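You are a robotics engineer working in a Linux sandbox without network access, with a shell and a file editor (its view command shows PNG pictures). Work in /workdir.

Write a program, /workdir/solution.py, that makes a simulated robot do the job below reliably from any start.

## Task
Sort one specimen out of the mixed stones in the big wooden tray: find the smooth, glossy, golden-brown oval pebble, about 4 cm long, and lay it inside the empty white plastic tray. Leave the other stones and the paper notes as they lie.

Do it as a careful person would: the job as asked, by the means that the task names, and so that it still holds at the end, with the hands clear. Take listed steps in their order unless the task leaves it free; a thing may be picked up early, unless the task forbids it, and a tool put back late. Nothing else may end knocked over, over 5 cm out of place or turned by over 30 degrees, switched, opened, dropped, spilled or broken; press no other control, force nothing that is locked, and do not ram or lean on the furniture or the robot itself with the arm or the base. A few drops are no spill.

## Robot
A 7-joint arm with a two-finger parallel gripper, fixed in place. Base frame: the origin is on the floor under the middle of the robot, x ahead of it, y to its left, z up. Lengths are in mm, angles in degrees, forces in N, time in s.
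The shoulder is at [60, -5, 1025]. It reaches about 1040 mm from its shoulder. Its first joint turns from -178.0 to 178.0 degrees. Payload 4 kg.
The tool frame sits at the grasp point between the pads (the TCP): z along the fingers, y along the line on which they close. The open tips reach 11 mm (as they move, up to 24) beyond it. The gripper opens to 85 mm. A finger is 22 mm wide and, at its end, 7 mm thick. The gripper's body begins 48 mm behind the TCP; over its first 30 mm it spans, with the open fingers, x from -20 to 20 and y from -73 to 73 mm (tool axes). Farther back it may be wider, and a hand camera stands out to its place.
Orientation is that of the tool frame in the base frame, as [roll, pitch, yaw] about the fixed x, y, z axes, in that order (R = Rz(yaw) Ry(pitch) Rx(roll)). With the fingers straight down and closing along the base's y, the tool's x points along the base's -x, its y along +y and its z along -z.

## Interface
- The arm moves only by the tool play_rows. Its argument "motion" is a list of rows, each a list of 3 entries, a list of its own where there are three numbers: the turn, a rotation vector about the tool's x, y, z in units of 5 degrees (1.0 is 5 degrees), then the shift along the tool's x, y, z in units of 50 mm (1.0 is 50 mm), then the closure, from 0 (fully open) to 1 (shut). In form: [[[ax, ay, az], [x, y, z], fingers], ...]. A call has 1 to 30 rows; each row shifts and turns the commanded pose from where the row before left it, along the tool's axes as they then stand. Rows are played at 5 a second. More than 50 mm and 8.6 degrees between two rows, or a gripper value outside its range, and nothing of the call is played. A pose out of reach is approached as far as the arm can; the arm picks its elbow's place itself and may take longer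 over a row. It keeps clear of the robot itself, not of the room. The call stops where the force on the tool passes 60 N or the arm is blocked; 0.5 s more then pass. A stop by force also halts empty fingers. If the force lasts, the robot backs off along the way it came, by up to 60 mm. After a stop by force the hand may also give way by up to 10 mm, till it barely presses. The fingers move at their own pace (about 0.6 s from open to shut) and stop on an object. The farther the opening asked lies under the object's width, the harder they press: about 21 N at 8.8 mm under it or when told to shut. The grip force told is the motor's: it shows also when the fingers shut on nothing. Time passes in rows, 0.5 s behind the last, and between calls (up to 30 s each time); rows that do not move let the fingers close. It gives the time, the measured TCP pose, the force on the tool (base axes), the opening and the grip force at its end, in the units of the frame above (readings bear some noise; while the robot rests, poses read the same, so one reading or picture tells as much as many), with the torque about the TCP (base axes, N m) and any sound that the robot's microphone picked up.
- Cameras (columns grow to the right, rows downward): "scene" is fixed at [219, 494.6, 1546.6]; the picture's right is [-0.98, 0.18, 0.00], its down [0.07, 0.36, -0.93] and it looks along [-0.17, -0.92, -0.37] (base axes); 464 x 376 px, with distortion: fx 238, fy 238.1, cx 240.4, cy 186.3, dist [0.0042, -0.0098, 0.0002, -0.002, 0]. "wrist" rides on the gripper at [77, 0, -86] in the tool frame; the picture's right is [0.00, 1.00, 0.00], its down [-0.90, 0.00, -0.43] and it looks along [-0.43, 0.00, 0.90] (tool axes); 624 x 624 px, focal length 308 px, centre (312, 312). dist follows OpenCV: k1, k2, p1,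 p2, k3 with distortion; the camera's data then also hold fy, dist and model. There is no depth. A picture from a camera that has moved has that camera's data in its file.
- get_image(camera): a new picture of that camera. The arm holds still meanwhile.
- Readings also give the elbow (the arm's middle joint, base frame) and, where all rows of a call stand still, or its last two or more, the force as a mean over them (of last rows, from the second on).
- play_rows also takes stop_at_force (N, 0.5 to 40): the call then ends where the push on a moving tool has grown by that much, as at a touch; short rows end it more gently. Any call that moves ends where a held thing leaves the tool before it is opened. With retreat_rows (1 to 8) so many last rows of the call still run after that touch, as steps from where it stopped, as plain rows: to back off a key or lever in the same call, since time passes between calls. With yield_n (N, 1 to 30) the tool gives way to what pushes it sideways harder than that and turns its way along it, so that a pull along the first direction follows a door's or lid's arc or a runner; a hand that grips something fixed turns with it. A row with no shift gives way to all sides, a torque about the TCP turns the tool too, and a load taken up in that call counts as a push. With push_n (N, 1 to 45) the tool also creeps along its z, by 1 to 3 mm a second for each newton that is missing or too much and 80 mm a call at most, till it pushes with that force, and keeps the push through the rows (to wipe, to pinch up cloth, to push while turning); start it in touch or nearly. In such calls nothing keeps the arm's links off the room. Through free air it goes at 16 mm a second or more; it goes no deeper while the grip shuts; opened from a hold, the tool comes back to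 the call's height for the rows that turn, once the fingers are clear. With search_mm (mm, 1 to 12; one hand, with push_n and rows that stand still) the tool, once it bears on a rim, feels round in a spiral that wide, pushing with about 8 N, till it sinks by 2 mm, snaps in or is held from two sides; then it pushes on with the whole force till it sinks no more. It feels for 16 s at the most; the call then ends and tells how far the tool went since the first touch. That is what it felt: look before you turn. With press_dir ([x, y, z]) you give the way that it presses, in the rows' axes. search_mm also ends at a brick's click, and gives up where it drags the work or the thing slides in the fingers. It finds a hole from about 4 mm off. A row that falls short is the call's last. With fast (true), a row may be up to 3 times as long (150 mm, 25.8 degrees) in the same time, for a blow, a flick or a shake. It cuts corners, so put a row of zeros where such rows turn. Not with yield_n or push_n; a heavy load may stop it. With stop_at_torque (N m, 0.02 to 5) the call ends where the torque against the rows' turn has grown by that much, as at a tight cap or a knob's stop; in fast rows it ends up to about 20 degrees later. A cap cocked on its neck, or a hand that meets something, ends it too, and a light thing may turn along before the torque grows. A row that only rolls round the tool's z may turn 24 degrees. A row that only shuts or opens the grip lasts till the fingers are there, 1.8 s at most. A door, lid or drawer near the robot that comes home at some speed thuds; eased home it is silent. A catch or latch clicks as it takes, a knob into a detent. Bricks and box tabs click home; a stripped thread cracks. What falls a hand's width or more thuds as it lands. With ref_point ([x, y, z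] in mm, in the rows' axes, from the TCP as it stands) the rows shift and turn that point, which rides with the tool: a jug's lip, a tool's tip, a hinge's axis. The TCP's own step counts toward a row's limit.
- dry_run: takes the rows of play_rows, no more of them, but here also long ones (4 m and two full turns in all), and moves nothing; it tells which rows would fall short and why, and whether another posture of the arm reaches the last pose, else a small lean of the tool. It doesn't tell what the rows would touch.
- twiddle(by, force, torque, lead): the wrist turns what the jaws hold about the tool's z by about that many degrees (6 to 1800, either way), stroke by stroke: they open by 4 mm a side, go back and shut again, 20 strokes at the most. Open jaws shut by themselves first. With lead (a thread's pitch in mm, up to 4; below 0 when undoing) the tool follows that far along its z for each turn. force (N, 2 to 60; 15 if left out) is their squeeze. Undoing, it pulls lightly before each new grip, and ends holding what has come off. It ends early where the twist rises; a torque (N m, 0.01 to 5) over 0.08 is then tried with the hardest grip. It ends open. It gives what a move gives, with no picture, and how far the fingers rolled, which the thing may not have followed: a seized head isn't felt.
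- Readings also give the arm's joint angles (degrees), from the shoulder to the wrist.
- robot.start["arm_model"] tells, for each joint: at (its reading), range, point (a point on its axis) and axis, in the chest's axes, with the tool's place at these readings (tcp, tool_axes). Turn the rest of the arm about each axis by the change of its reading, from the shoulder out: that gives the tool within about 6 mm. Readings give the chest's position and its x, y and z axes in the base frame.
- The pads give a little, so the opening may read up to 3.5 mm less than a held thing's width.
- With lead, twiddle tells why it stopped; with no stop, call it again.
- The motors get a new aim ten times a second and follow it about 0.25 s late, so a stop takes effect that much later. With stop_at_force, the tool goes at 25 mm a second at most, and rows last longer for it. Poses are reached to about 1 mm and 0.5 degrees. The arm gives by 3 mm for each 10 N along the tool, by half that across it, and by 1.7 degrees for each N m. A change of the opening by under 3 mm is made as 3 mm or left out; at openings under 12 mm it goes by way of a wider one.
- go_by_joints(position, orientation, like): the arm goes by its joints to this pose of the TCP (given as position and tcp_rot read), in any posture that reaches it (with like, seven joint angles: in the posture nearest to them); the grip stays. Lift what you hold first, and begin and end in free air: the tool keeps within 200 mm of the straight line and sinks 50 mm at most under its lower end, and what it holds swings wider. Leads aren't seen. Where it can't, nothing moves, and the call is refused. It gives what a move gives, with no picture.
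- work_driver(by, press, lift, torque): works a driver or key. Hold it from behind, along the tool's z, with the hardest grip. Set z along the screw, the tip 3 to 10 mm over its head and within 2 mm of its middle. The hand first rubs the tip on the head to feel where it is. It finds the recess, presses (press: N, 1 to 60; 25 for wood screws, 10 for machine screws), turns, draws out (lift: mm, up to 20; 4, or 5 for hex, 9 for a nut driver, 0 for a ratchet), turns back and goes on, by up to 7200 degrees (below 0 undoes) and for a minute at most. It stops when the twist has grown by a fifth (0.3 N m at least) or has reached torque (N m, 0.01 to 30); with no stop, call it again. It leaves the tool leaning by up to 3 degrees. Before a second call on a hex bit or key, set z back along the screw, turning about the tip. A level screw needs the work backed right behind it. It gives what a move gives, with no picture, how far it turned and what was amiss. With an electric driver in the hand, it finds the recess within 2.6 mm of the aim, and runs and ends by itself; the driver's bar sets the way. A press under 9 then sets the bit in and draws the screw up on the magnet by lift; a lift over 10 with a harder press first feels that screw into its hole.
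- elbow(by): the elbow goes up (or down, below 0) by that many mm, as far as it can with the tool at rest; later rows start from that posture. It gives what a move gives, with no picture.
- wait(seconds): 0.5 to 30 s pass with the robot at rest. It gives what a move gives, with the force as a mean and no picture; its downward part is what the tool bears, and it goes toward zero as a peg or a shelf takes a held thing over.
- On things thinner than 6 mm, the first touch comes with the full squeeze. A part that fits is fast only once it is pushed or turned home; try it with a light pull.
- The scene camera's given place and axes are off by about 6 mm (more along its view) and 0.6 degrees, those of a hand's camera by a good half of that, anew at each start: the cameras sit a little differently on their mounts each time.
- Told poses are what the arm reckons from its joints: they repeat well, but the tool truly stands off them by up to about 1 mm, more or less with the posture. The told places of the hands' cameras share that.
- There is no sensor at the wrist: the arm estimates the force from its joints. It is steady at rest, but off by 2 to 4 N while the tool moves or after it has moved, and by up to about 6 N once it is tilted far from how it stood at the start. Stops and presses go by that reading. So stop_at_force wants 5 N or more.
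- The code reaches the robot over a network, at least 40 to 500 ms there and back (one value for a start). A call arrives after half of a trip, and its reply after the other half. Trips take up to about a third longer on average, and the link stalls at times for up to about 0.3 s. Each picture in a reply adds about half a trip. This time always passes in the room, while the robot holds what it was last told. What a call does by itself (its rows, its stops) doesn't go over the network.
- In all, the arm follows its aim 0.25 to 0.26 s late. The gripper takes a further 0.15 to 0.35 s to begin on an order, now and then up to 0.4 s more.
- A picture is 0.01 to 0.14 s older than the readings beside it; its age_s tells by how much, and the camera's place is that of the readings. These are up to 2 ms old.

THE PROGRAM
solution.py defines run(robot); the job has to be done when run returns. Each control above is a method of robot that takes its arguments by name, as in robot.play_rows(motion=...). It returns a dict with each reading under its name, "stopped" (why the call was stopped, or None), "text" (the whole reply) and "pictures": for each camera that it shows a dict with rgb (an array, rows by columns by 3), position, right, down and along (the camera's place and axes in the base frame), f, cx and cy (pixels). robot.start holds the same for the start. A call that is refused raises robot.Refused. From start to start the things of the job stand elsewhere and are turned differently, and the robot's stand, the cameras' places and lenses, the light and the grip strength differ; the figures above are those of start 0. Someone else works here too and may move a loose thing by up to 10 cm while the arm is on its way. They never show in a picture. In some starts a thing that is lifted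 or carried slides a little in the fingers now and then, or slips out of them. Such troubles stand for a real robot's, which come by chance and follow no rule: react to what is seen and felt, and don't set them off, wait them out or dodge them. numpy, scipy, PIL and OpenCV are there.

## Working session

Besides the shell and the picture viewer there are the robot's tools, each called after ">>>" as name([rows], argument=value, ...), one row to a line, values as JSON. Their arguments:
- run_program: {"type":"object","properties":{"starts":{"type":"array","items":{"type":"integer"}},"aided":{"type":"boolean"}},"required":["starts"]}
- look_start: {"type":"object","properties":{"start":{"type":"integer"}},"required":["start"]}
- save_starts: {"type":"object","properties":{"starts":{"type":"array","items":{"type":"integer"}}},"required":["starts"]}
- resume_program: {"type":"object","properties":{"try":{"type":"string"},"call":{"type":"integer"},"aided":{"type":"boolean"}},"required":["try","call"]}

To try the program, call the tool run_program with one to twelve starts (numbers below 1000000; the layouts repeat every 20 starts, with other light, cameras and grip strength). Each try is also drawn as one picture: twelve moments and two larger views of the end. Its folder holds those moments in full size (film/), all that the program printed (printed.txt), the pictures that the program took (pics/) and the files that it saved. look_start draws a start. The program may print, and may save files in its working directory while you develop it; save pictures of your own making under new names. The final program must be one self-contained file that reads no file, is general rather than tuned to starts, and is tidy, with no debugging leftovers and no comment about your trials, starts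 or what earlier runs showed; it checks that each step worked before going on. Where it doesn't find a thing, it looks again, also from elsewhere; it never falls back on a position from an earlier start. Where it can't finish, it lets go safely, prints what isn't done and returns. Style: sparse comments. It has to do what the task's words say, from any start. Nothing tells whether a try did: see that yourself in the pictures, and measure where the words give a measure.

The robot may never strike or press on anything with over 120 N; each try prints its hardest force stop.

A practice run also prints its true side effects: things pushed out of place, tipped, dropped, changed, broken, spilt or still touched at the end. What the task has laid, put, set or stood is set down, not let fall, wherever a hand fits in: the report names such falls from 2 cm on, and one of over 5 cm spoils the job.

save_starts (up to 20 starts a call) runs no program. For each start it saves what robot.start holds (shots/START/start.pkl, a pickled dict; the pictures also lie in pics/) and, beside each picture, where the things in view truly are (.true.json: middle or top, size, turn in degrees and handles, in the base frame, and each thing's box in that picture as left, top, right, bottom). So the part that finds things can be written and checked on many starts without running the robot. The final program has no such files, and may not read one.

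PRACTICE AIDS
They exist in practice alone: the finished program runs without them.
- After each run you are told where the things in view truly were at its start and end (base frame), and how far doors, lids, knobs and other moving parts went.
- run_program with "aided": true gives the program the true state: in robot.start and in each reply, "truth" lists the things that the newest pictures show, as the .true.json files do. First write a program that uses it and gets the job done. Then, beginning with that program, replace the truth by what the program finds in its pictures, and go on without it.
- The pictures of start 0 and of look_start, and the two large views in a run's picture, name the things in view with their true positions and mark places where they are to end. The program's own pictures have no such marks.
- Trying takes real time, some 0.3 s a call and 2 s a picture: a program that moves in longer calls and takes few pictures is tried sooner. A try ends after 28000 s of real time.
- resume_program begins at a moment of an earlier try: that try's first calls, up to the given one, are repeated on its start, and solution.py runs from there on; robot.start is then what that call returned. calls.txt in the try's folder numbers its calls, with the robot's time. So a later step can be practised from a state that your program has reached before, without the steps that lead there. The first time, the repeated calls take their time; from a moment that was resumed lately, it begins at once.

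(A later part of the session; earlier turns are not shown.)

```bash
cd /workdir; mkdir -p v; python3 -c "
import pickle,json,numpy as np,cv2
ims=[];w=[]
for i in range(20):
    s=pickle.load(open(f'shots/{i}/start.pkl','rb'))
    T={}
    for c in ('scene','wrist'):
        for t in json.load(open(f'shots/{i}/pics/000_{c}.true.json'))['things']: T[t['name']]=t
    p=T.get('tumbled carnelian',{});q=T.get('white plastic tray',T.get('wash tray'))
    print(i,s['position'],'peb',p.get('centre'),p.get('size'),p.get('yaw'),'tray',q.get('centre',q.get('top')),q['size'],q['yaw'],s['pictures']['scene']['rgb'].shape,s['pictures']['scene']['f'],s['pictures']['wrist']['rgb'].shape,s['pictures']['wrist']['f'],s['joint angles'])
    a=cv2.resize(s['pictures']['scene']['rgb'],(400,324));cv2.putText(a,str(i),(5,25),0,.8,(255,0,0),2);ims.append(a)
    a=cv2.resize(s['pictures']['wrist']['rgb'],(380,380));cv2.putText(a,str(i),(5,25),0,.8,(255,0,0),2);w.append(a)
cv2.imwrite('v/scenes.png',np.vstack([np.hstack(ims[r*5:r*5+5]) for r in range(4)])[...,::-1])
cv2.imwrite('v/wrists.png',np.vstack([np.hstack(w[r*5:r*5+5]) for r in range(4)])[...,::-1])
"
```

```text
0 [416.4, -195.9, 1088.4] peb [331.0, -724.0, 820.0] [38.0, 30.0, 23.0] -180.0 tray [353.0, -362.0, 812.0] [200.0, 150.0, 25.0] -57.0 (376, 464, 3) 238.0 (624, 624, 3) 308.2 [-1.8, 13.9, 35.8, 84.8, -8.1, 83.8, -142.6]
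1 [-111.9, -359.2, 1098.4] peb [281.0, -724.0, 820.0] [38.0, 30.0, 23.0] -180.0 tray [301.0, -347.0, 804.0] [194.0, 144.0] -165.0 (376, 464, 3) 196.7 (624, 624, 3) 308.2 [-115.1, 11.6, 0.8, 83.6, -0.1, 84.7, -64.1]
2 [144.9, -436.6, 1078.7] peb [281.0, -774.0, 820.0] [38.0, 30.0, 23.0] -180.0 tray [158.0, -445.0, 812.0] [200.0, 150.0, 25.0] 37.0 (376, 464, 3) 202.8 (624, 624, 3) 308.2 [-62.9, 18.7, 23.6, 78.9, -7.4, 83.9, -93.9]
3 [289.5, -357.4, 1095.4] peb [231.0, -724.0, 820.0] [38.0, 30.0, 23.0] -180.0 tray [100.0, -395.0, 812.0] [200.0, 150.0, 25.0] 113.0 (376, 464, 3) 191.3 (624, 624, 3) 308.2 [-38.5, 15.8, 26.2, 80.1, -6.9, 85.7, -115.7]
4 [387.0, -248.8, 1129.4] peb None None None tray [277.0, -357.0, 812.0] [200.0, 150.0, 25.0] 166.0 (376, 464, 3) 215.1 (624, 624, 3) 308.2 [-18.2, 13.5, 26.0, 76.8, -5.9, 91.0, -136.5]
5 [216.3, -365.9, 1073.0] peb [231.0, -723.0, 820.0] [38.0, 30.0, 23.0] -180.0 tray [365.0, -386.0, 812.0] [200.0, 150.0, 25.0] -25.0 (376, 464, 3) 195.1 (624, 624, 3) 308.2 [-66.3, 12.1, 1.0, 87.7, -0.2, 80.2, -112.7]
6 [-106.8, -435.4, 1069.0] peb [281.0, -774.0, 820.0] [38.0, 30.0, 23.0] -180.0 tray [208.0, -472.0, 812.0] [200.0, 150.0, 25.0] -85.0 (376, 464, 3) 193.8 (624, 624, 3) 308.2 [-96.0, 21.9, 23.2, 76.1, -8.5, 83.6, -61.4]
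7 [461.7, -286.4, 1054.6] peb [281.0, -724.0, 820.0] [38.0, 30.0, 23.0] -180.0 tray [212.0, -418.0, 812.0] [200.0, 150.0, 25.0] -55.0 (376, 464, 3) 231.1 (624, 624, 3) 308.2 [-23.1, 25.9, 20.6, 72.5, -8.8, 83.1, -137.0]
8 [305.8, -286.9, 1134.5] peb [231.0, -723.0, 820.0] [38.0, 30.0, 23.0] -180.0 tray [106.0, -421.0, 812.0] [200.0, 150.0, 25.0] -109.0 (376, 464, 3) 195.9 (624, 624, 3) 308.2 [-48.9, 8.7, 1.0, 80.7, -0.2, 90.6, -130.1]
9 [441.7, -128.5, 1123.2] peb [281.0, -724.0, 820.0] [38.0, 30.0, 23.0] -180.0 tray [402.0, -432.0, 812.0] [200.0, 150.0, 25.0] -13.0 (376, 464, 3) 218.0 (624, 624, 3) 308.2 [5.2, 12.7, 31.5, 79.4, -6.6, 89.8, -154.3]
10 [-33.0, -374.9, 1128.4] peb [281.0, -724.0, 820.0] [38.0, 30.0, 23.0] -180.0 tray [281.0, -405.0, 804.0] [194.0, 144.0] -133.0 (376, 464, 3) 180.8 (624, 624, 3) 308.2 [-102.3, 9.7, 2.3, 80.6, -0.4, 89.6, -75.5]
11 [-96.5, -448.0, 1044.3] peb [231.0, -723.0, 820.0] [38.0, 30.0, 23.0] -180.0 tray [346.0, -452.0, 804.0] [194.0, 144.0] -168.0 (376, 464, 3) 184.7 (624, 624, 3) 308.2 [-94.0, 23.7, 24.0, 78.1, -9.7, 80.0, -62.1]
12 [-206.2, -314.9, 1039.9] peb [231.0, -774.0, 820.0] [38.0, 30.0, 23.0] -180.0 tray [1.0, -450.0, 812.0] [200.0, 150.0, 25.0] -90.0 (376, 464, 3) 180.8 (624, 624, 3) 308.2 [-130.4, 14.9, 0.0, 90.2, 0.0, 74.8, -49.6]
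13 [267.8, -339.4, 1061.2] peb [281.0, -773.0, 820.0] [38.0, 30.0, 23.0] -180.0 tray [430.0, -447.0, 812.0] [200.0, 150.0, 25.0] -80.0 (376, 464, 3) 226.9 (624, 624, 3) 308.2 [-56.2, 12.3, 3.3, 89.6, -0.8, 78.1, -120.5]
14 [335.2, -314.7, 1056.9] peb [331.0, -774.0, 820.0] [38.0, 30.0, 23.0] -180.0 tray [411.0, -443.0, 812.0] [200.0, 150.0, 25.0] 155.0 (376, 464, 3) 200.4 (624, 624, 3) 308.2 [-49.2, 15.2, -0.2, 86.6, 0.0, 78.2, -131.0]
15 [-124.1, -354.6, 1105.9] peb [231.0, -774.0, 820.0] [38.0, 30.0, 23.0] -180.0 tray [146.0, -496.0, 812.0] [200.0, 150.0, 25.0] -14.0 (376, 464, 3) 221.7 (624, 624, 3) 308.2 [-117.1, 11.8, 0.6, 82.1, -0.1, 86.1, -62.3]
16 [496.7, -220.7, 1051.0] peb [331.0, -674.0, 820.0] [38.0, 30.0, 23.0] -180.0 tray [172.0, -391.0, 812.0] [200.0, 150.0, 25.0] 76.0 (376, 464, 3) 227.4 (624, 624, 3) 308.2 [-5.2, 27.1, 36.3, 74.2, -15.7, 83.6, -139.9]
17 [-14.0, -456.6, 1073.0] peb None None None tray [472.0, -436.0, 804.0] [194.0, 144.0] -88.0 (376, 464, 3) 196.5 (624, 624, 3) 308.2 [-88.2, 21.1, 17.0, 75.9, -6.0, 83.9, -75.3]
18 [138.9, -437.8, 1064.9] peb [231.0, -674.0, 820.0] [38.0, 30.0, 23.0] -180.0 tray [57.0, -399.0, 812.0] [200.0, 150.0, 25.0] -166.0 (376, 464, 3) 227.6 (624, 624, 3) 308.2 [-79.0, 18.5, 1.3, 80.5, -0.4, 80.9, -99.6]
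19 [64.3, -371.0, 1119.0] peb [281.0, -724.0, 820.0] [38.0, 30.0, 23.0] -180.0 tray [60.0, -350.0, 812.0] [200.0, 150.0, 25.0] 166.0 (376, 464, 3) 184.2 (624, 624, 3) 308.2 [-89.5, 7.8, 0.0, 84.6, 0.0, 87.6, -90.5]
```

View /workdir/v/scenes.png

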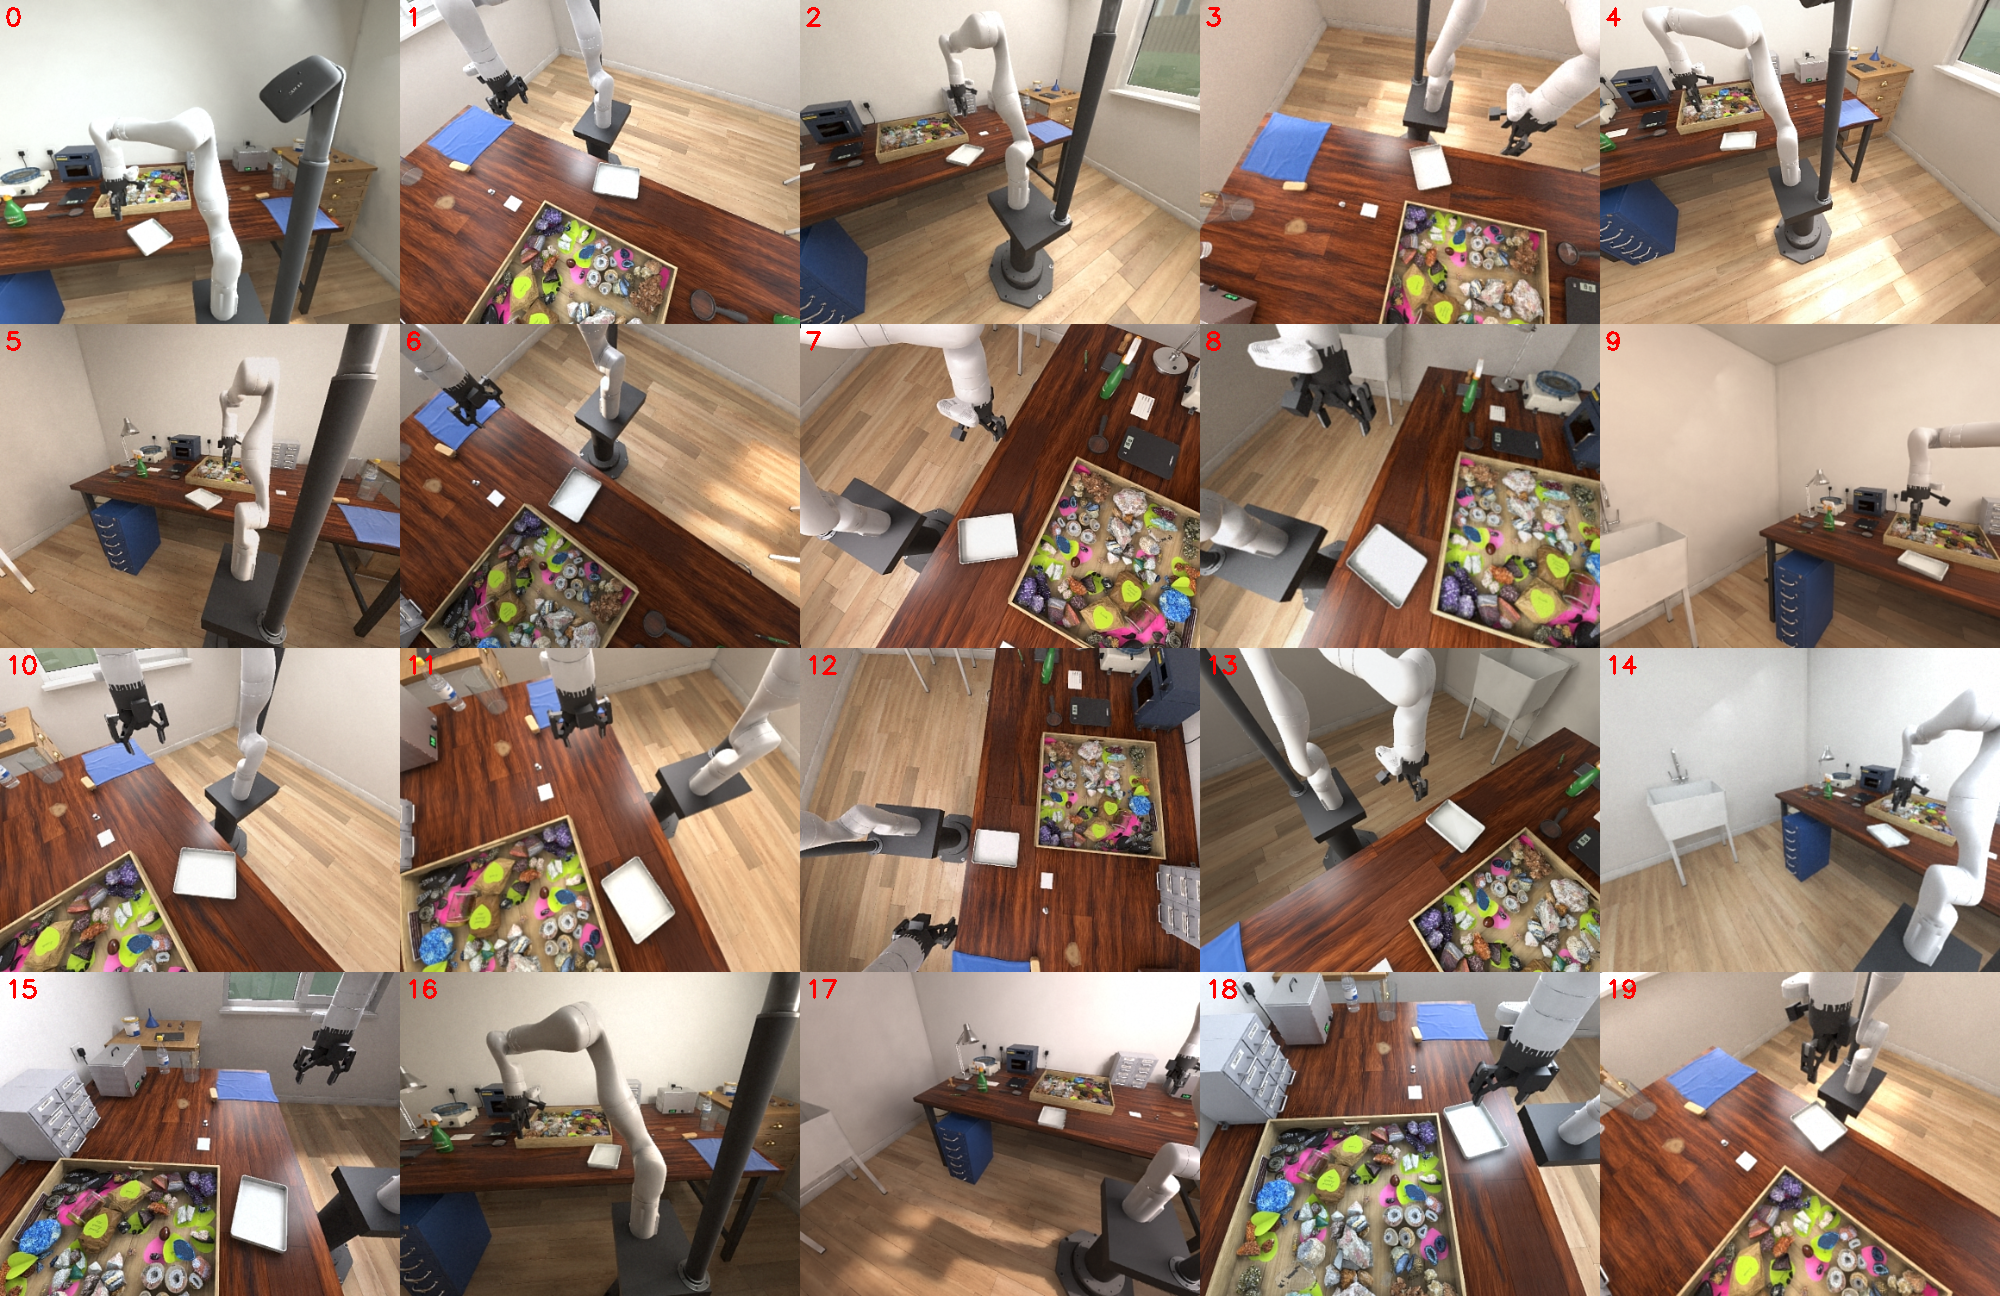

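View /workdir/v/wrists.png

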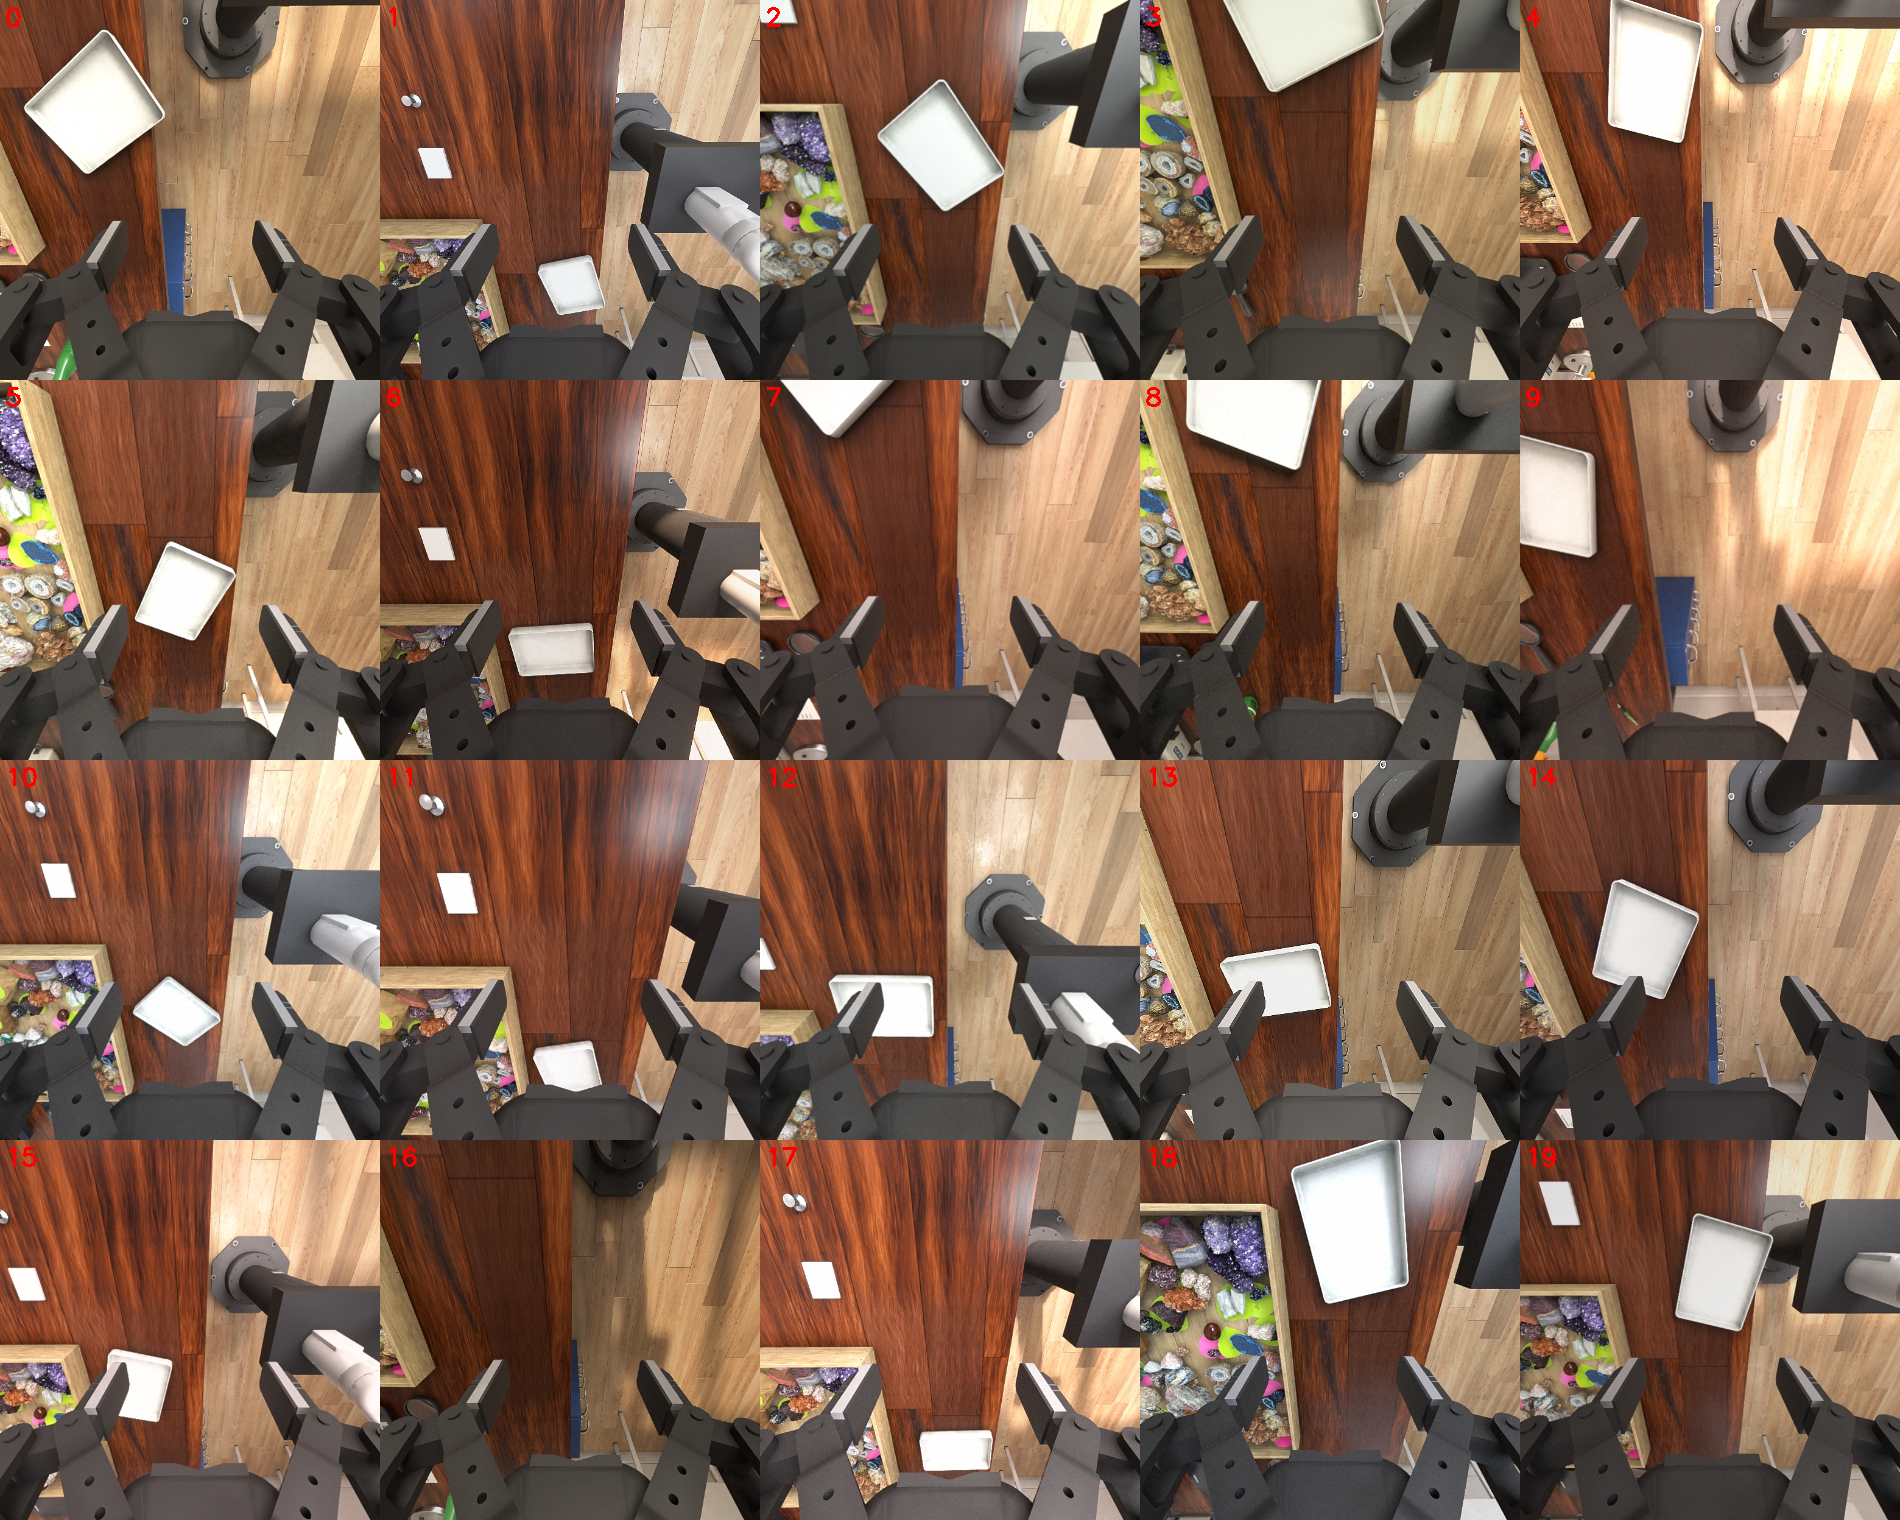

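```bash
cd /workdir; cat > solution.py <<'EOF'
import json
import numpy as np
from scipy.spatial.transform import Rotation as Rot

def rot_of(r):
    return Rot.from_euler('xyz', r['tcp_rot'], degrees=True).as_matrix()

def frame(az, tilt, spin=0):
    R = Rot.from_euler('z', az, degrees=True) * Rot.from_euler('y', -tilt, degrees=True) * Rot.from_euler('x', 180, degrees=True) * Rot.from_euler('z', spin, degrees=True)
    return R.as_matrix()

def move(robot, r, p, R, grip=0.0, **kw):
    p0, R0 = np.array(r['position']), rot_of(r)
    rv = Rot.from_matrix(R0.T @ R).as_rotvec()
    n = int(max(1, np.ceil(np.linalg.norm(p - p0) / 35), np.ceil(np.degrees(np.linalg.norm(rv)) / 7)))
    rows = []
    for i in range(n):
        Ri = R0 @ Rot.from_rotvec(rv * i / n).as_matrix()
        rows.append([(np.degrees(rv) / n / 5).tolist(), (Ri.T @ (p - p0) / n / 50).tolist(), grip])
    r = robot.play_rows(motion=rows, **kw)
    print('want', np.round(p, 1), 'got', r['position'], 'rot err', np.degrees(Rot.from_matrix(rot_of(r).T @ R).magnitude()).round(2), r['stopped'], list(r.get('pictures', {})))
    return r

def run(robot):
    r = robot.start
    print(r.keys())
    peb = np.array([331., -724, 820])
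    cam = np.array([77, 0, -86.])
    for i, (off, h) in enumerate([((0, 100), 380), ((0, 0), 280), ((0, 0), 200), ((40, 20), 160)]):
        R = frame(-90, 25.5)
        p = peb + [off[0], off[1], h] - R @ cam
        r = move(robot, r, p, R)
        print(r['text'])
        g = robot.get_image(camera='wrist')
        print(g.keys(), g['text'])
        json.dump(g.get('truth'), open(f'truth{i}.json', 'w'))
EOF
```

```text
(no output)
```

>>> run_program(starts=[0], aided=true)

```text
start 0: the program ran to its end; ended at 11 s after 8 calls; force stops 0; side effects: none; picture: runs/002_start0/film.png
truly, at the start (base frame, mm): tumbled carnelian middle [331.0, -724.0, 820.0], turned -180.0 degrees; wash tray top [353.0, -362.0, 804.0], turned -57.0 degrees; white plastic tray middle [353.0, -362.0, 812.0], turned -57.0 degrees
truly, at the end (base frame, mm): tumbled carnelian middle [331.0, -724.0, 820.0], turned -180.0 degrees; wash tray top [353.0, -362.0, 804.0], turned -57.0 degrees; blue agate slice middle [365.0, -665.0, 811.0], turned 180.0 degrees; green agate note middle [366.0, -689.0, 810.0], its own corners [[383.0, -658.0, 808.0], [342.0, -666.0, 808.0], [327.0, -703.0, 808.0], [391.0, -711.0, 819.0]], 100% lying open; wide pink geode half middle [431.0, -672.0, 822.0], turned 180.0 degrees; red agate geode middle [405.0, -615.0, 819.0], turned 180.0 degrees; peach stilbite on basalt middle [332.0, -619.0, 820.0], turned 180.0 degrees; pink obsidian note middle [373.0, -735.0, 808.0], its own corners [[396.0, -707.0, 808.0], [344.0, -717.0, 808.0], [347.0, -755.0, 808.0], [394.0, -764.0, 808.0]], 100% lying open; snowflake obsidian middle [385.0, -738.0, 814.0], turned 180.0 degrees; pink rimmed geode half middle [428.0, -729.0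, 822.0], turned 180.0 degrees; green stilbite note middle [334.0, -612.0, 808.0], its own corners [[364.0, -591.0, 808.0], [306.0, -589.0, 808.0], [316.0, -641.0, 808.0], [355.0, -638.0, 808.0]], 100% lying open; narrow geode half middle [432.0, -626.0, 817.0], turned 180.0 degrees; green magnesite note middle [281.0, -673.0, 808.0], its own corners [[302.0, -644.0, 809.0], [256.0, -650.0, 808.0], [248.0, -690.0, 808.0], [307.0, -700.0, 808.0]], 100% lying open; white magnesite slab middle [274.0, -683.0, 815.0], turned 180.0 degrees; small grey geode half middle [469.0, -654.0, 816.0], turned 180.0 degrees; alabaster slab middle [270.0, -659.0, 814.0], turned 180.0 degrees
dict_keys(['stopped', 'text', 't', 'position', 'tcp_rot', 'wrist_force', 'torque', 'finger_gap', 'gripper_force', 'joint angles', 'elbow', 'chest position', 'chest axes', 'truth', 'pictures', 'arm_model'])
want [ 331.  -591.5 1089.2] got [331.6, -590.8, 1088.2] rot err 0.28 None []
t: 4.2
position: [331.6, -590.8, 1088.2]
tcp_rot: [-179.8, -25.7, -90.0]
wrist_force: [-2.2, -1.2, 1.7]
torque: [0.45, -0.2, 0.12]
finger_gap: 85.1
gripper_force: 0.0
joint angles: [-47.7, 31.6, 22.7, 62.9, -1.4, 63.9, -24.7]
elbow: [205.8, -168.9, 1382.1]
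joints allow a turn about the tool's z of: [170.0, -220.0]
chest position: [0.1, -0.1, 1024.9]
chest axes: [[1.0, 0.0, 0.0], [0.0, 1.0, 0.0], [0.0, 0.0, 1.0]]
dict_keys(['stopped', 'text', 'taken', 'truth', 'pictures']) taken
want [ 331.  -691.5  989.2] got [330.7, -691.5, 989.7] rot err 0.32 None []
t: 6.5
position: [330.7, -691.5, 989.7]
tcp_rot: [179.9, -25.2, -90.0]
wrist_force: [-0.6, 0.4, 0.4]
torque: [0.14, -0.07, -0.12]
finger_gap: 85.1
gripper_force: 0.2
joint angles: [-56.4, 47.9, 20.4, 50.4, -6.3, 60.0, -20.7]
elbow: [229.0, -265.0, 1305.0]
joints allow a turn about the tool's z of: [170.0, -220.0]
chest position: [0.1, 0.0, 1024.9]
chest axes: [[1.0, 0.0, 0.0], [0.0, 1.0, -0.0001], [0.0, 0.0001, 1.0]]
dict_keys(['stopped', 'text', 'taken', 'truth', 'pictures']) taken
want [ 331.  -691.5  909.2] got [330.7, -692.1, 908.7] rot err 0.21 None []
t: 9.0
position: [330.7, -692.1, 908.7]
tcp_rot: [179.8, -25.6, -89.9]
wrist_force: [-1.1, -1.4, 1.3]
torque: [0.54, -0.05, -0.1]
finger_gap: 85.1
gripper_force: 0.1
joint angles: [-55.5, 51.1, 20.2, 59.6, -6.7, 47.6, -21.2]
elbow: [241.8, -274.1, 1286.8]
joints allow a turn about the tool's z of: [180.0, -230.0]
chest position: [0.1, -0.1, 1024.9]
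chest axes: [[1.0, 0.0, 0.0], [0.0, 1.0, 0.0], [0.0, 0.0, 1.0]]
dict_keys(['stopped', 'text', 'taken', 'truth', 'pictures']) taken
want [ 371.  -671.5  869.2] got [370.5, -671.8, 869.2] rot err 0.28 None []
t: 10.5
position: [370.5, -671.8, 869.2]
tcp_rot: [179.8, -25.7, -90.0]
wrist_force: [-2.0, -1.0, 1.8]
torque: [0.44, -0.21, 0.07]
finger_gap: 85.1
gripper_force: 0.0
joint angles: [-50.5, 53.7, 21.4, 62.3, -6.6, 43.3, -26.0]
elbow: [271.9, -265.9, 1271.9]
joints allow a turn about the tool's z of: [170.0, -230.0]
chest position: [0.1, -0.1, 1024.9]
chest axes: [[1.0, 0.0, 0.0], [0.0, 1.0, 0.0], [0.0, 0.0, 1.0]]
dict_keys(['stopped', 'text', 'taken', 'truth', 'pictures']) taken
```

```bash
cd /workdir; ls -R runs/002_start0; cat runs/002_start0/calls.txt; cat runs/002_start0/pics/*1*wrist.json
```

```text
runs/002_start0:
calls.txt
film
film.png
pics
printed.txt
solution.py
truth0.json
truth1.json
truth2.json
truth3.json

runs/002_start0/film:
00_0s.png
01_0s.png
02_0s.png
03_6s.png
04_6s.png
05_6s.png
06_6s.png
07_6s.png
08_6s.png
09_11s.png
10_11s.png
11_11s.png

runs/002_start0/pics:
000_scene.json
000_scene.png
000_wrist.json
000_wrist.png
002_wrist.json
002_wrist.png
005_wrist.json
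005_wrist.png
007_wrist.json
007_wrist.png
009_wrist.json
009_wrist.png
1 4.2 s play_rows
2 4.5 s get_image
3 6.5 s play_rows
4 6.7 s get_image
5 9.0 s play_rows
6 9.3 s get_image
7 10.5 s play_rows
8 10.8 s get_imagecat: 'runs/002_start0/pics/*1*wrist.json': No such file or directory
```

View /workdir/runs/002_start0/film.png

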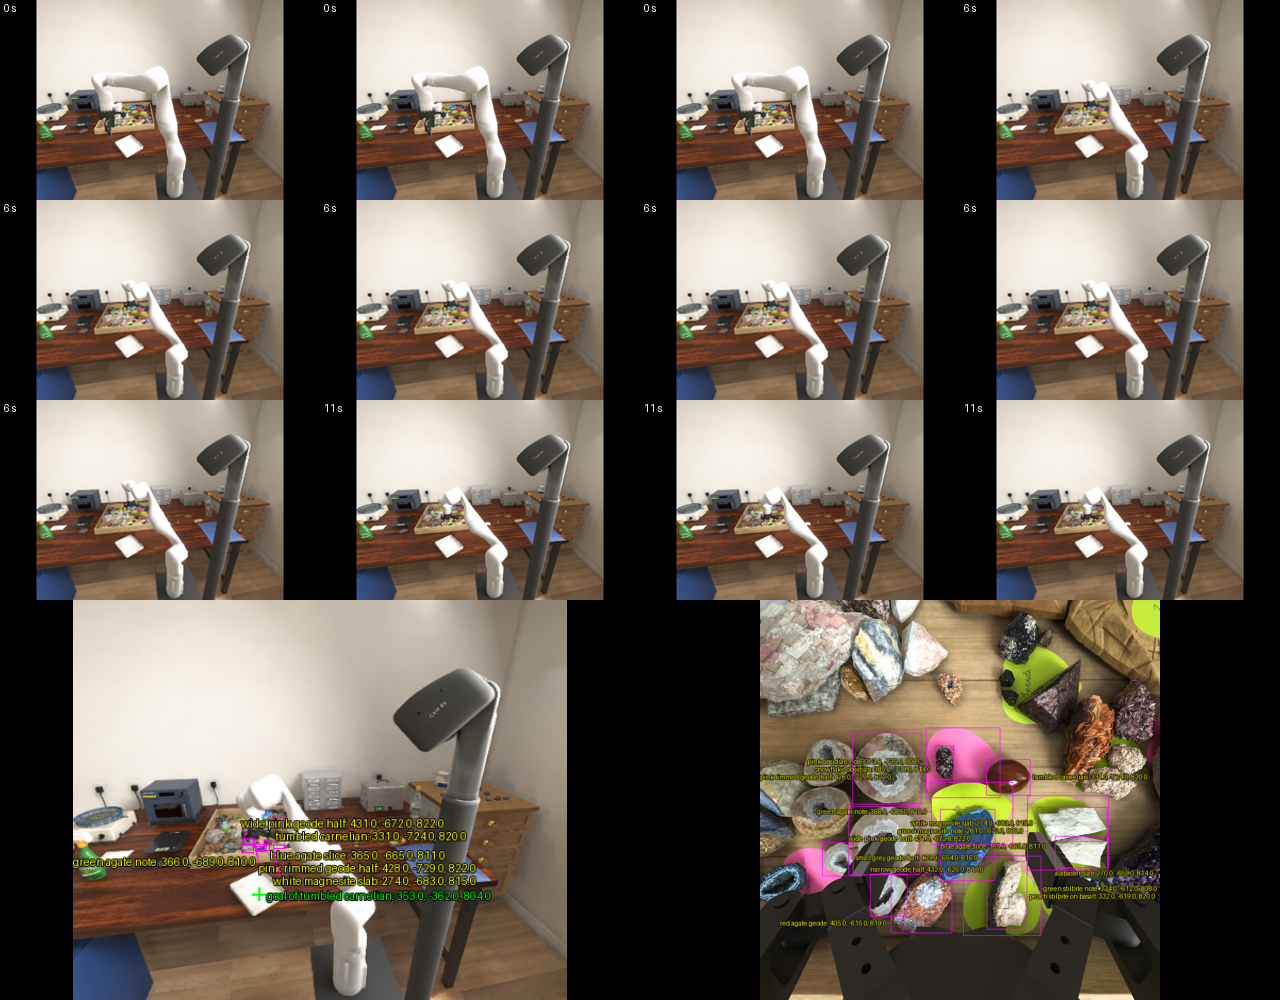

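View /workdir/runs/002_start0/pics/002_wrist.png

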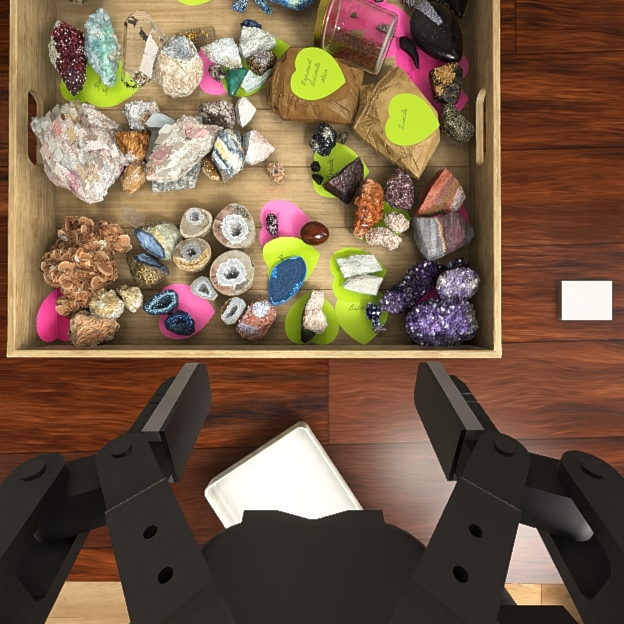

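```bash
cd /workdir; python3 -c "
import cv2
a=cv2.imread('runs/002_start0/pics/009_wrist.png'); cv2.imwrite('v/a.png',cv2.resize(a,None,fx=2,fy=2,interpolation=cv2.INTER_CUBIC))"; cat runs/002_start0/pics/009_wrist.json
```

```text
{"position": [371.4, -703.4, 980.5], "right": [-1.0, 0.0004, 0.0007], "down": [0.0004, 1.0, -0.0035], "along": [-0.0007, -0.0035, -1.0], "f": 308.2, "cx": 312.0, "cy": 312.0, "age_s": 0.084}
```

View /workdir/v/a.png

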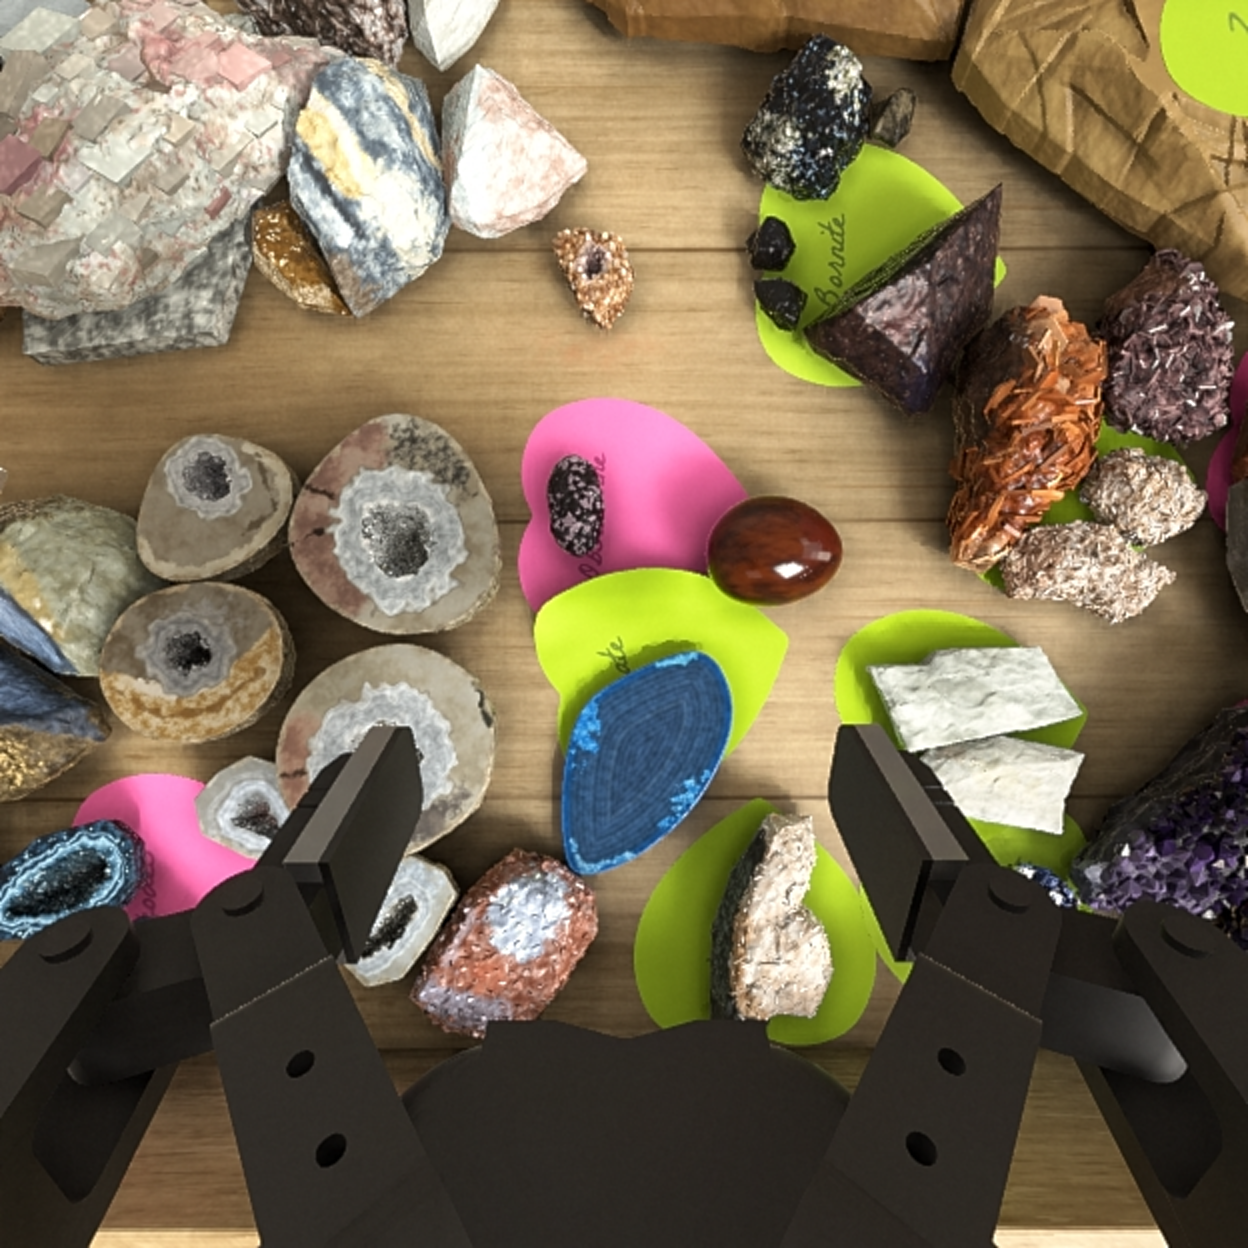

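```bash
cd /workdir; cat > solution.py <<'EOF'
import json
import numpy as np
from scipy.spatial.transform import Rotation as Rot

SH = np.array([60., -5, 1025])
CAM = np.array([77, 0, -86.])

def rot_of(r):
    return Rot.from_euler('xyz', r['tcp_rot'], degrees=True).as_matrix()

def frame(az, tilt, spin=0):
    R = Rot.from_euler('z', az, degrees=True) * Rot.from_euler('y', -tilt, degrees=True) * Rot.from_euler('x', 180, degrees=True) * Rot.from_euler('z', spin, degrees=True)
    return R.as_matrix()

def tip(gap):
    s = (gap / 2 - 4.6) / 57
    return 24 - 0.9 * 57 * (1 - np.sqrt(1 - s * s))

class A:
    def __init__(s, robot):
        s.robot, s.r, s.grip, s.T, s.log = robot, robot.start, 0.0, {}, []
        s.note(robot.start)
    def note(s, g):
        t = g.get('truth') or []
        if isinstance(t, dict): t = t['things']
        for o in t: s.T[o['name']] = o
        s.log.append(t)
        json.dump(s.log, open('truth.json', 'w'))
    def move(s, p, R, step=35, **kw):
        p0, R0 = np.array(s.r['position']), rot_of(s.r)
        rv = Rot.from_matrix(R0.T @ R).as_rotvec()
        n = int(max(1, np.ceil(np.linalg.norm(p - p0) / step), np.ceil(np.degrees(np.linalg.norm(rv)) / 7)))
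        rows = []
        for i in range(n):
            Ri = R0 @ Rot.from_rotvec(rv * i / n).as_matrix()
            rows.append([(np.degrees(rv) / n / 5).tolist(), (Ri.T @ (p - p0) / n / 50).tolist(), s.grip])
        r = s.r = s.robot.play_rows(motion=rows, **kw)
        print(r['t'], 'want', np.round(p, 1), 'err', np.round(r['position'] - p, 1), np.degrees(Rot.from_matrix(rot_of(r).T @ R).magnitude()).round(2), r['stopped'], r['finger_gap'], r['gripper_force'], r['wrist_force'])
        return r
    def fingers(s, g):
        s.grip = g
        r = s.r = s.robot.play_rows(motion=[[[0, 0, 0], [0, 0, 0], g]])
        print(r['t'], 'fingers', g, r['finger_gap'], r['gripper_force'], r['wrist_force'], r['stopped'])
    def snap(s):
        s.note(s.robot.get_image(camera='wrist'))
    def view(s, cam, az, tilt=25.5):
        R = frame(az, tilt)
        s.move(np.array(cam, float) - R @ CAM, R)
        s.snap()

def run(robot):
    a = A(robot)
    a.view([240, -320, 1250], -75)
    a.view([260, -560, 1200], -75)
    peb = np.array(a.T['tumbled carnelian']['centre'])
    d = peb - SH
    az = np.degrees(np.arctan2(d[1], d[0]))
    u = np.array([np.cos(np.radians(az)), np.sin(np.radians(az)), 0]); v = np.array([-u[1], u[0], 0])
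    for ru, rv, h, dy, tilt in [(-90, 0, 200, 0, 42), (-40, -50, 210, 30, 28), (-40, 50, 210, -30, 28), (-10, 0, 210, 0, 22)]:
        a.view(peb + ru * u + rv * v + [0, 0, h], az + dy, tilt)
    peb = np.array(a.T['tumbled carnelian']['centre'])
    for tilt in range(0, 50):
        R = frame(-95, tilt)
        if np.linalg.norm(peb - R[:, 2] * (309.5 + 17 + 40) - SH) < 718 and np.linalg.norm(peb - R[:, 2] * (309.5 + 17) - SH) < 718: break
    print('tilt', tilt)
    t = np.radians(tilt)
    depth = (11.5 - 2.5 - 11 * np.sin(t)) / np.cos(t)
    g = peb - R[:, 2] * (tip(38) - depth)
    a.fingers(1 - 52 / 85)
    a.move(g - R[:, 2] * 45, R)
    a.snap()
    a.move(g, R, step=8, stop_at_force=6)
    a.snap()
    a.fingers(1.0)
    a.snap()
    a.move(g - R[:, 2] * 45, R, step=10)
    a.snap()
    p = np.array(a.r['position']); p[2] = 910
    a.move(p + [0, 20, 0], R, step=20)
    tr = np.array(a.T['wash tray']['top'])
    off = g - peb
    a.move(np.array([tr[0] + off[0], tr[1] + off[1], 910]), R, step=25)
    a.snap()
    tr = np.array(a.T['wash tray']['top'])
    q = tr + [0, 0, 11.5] + off
    a.move(q + [0, 0, 15], R, step=20)
    a.move(q - [0, 0, 5], R, step=3, stop_at_force=5)
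    a.snap()
    a.fingers(1 - 52 / 85)
    a.move(np.array(a.r['position']) + [0, 0, 80], R, step=20)
    a.fingers(0.0)
    a.view(tr + [0, 40, 260], -90)
EOF
```

```text
(no output)
```

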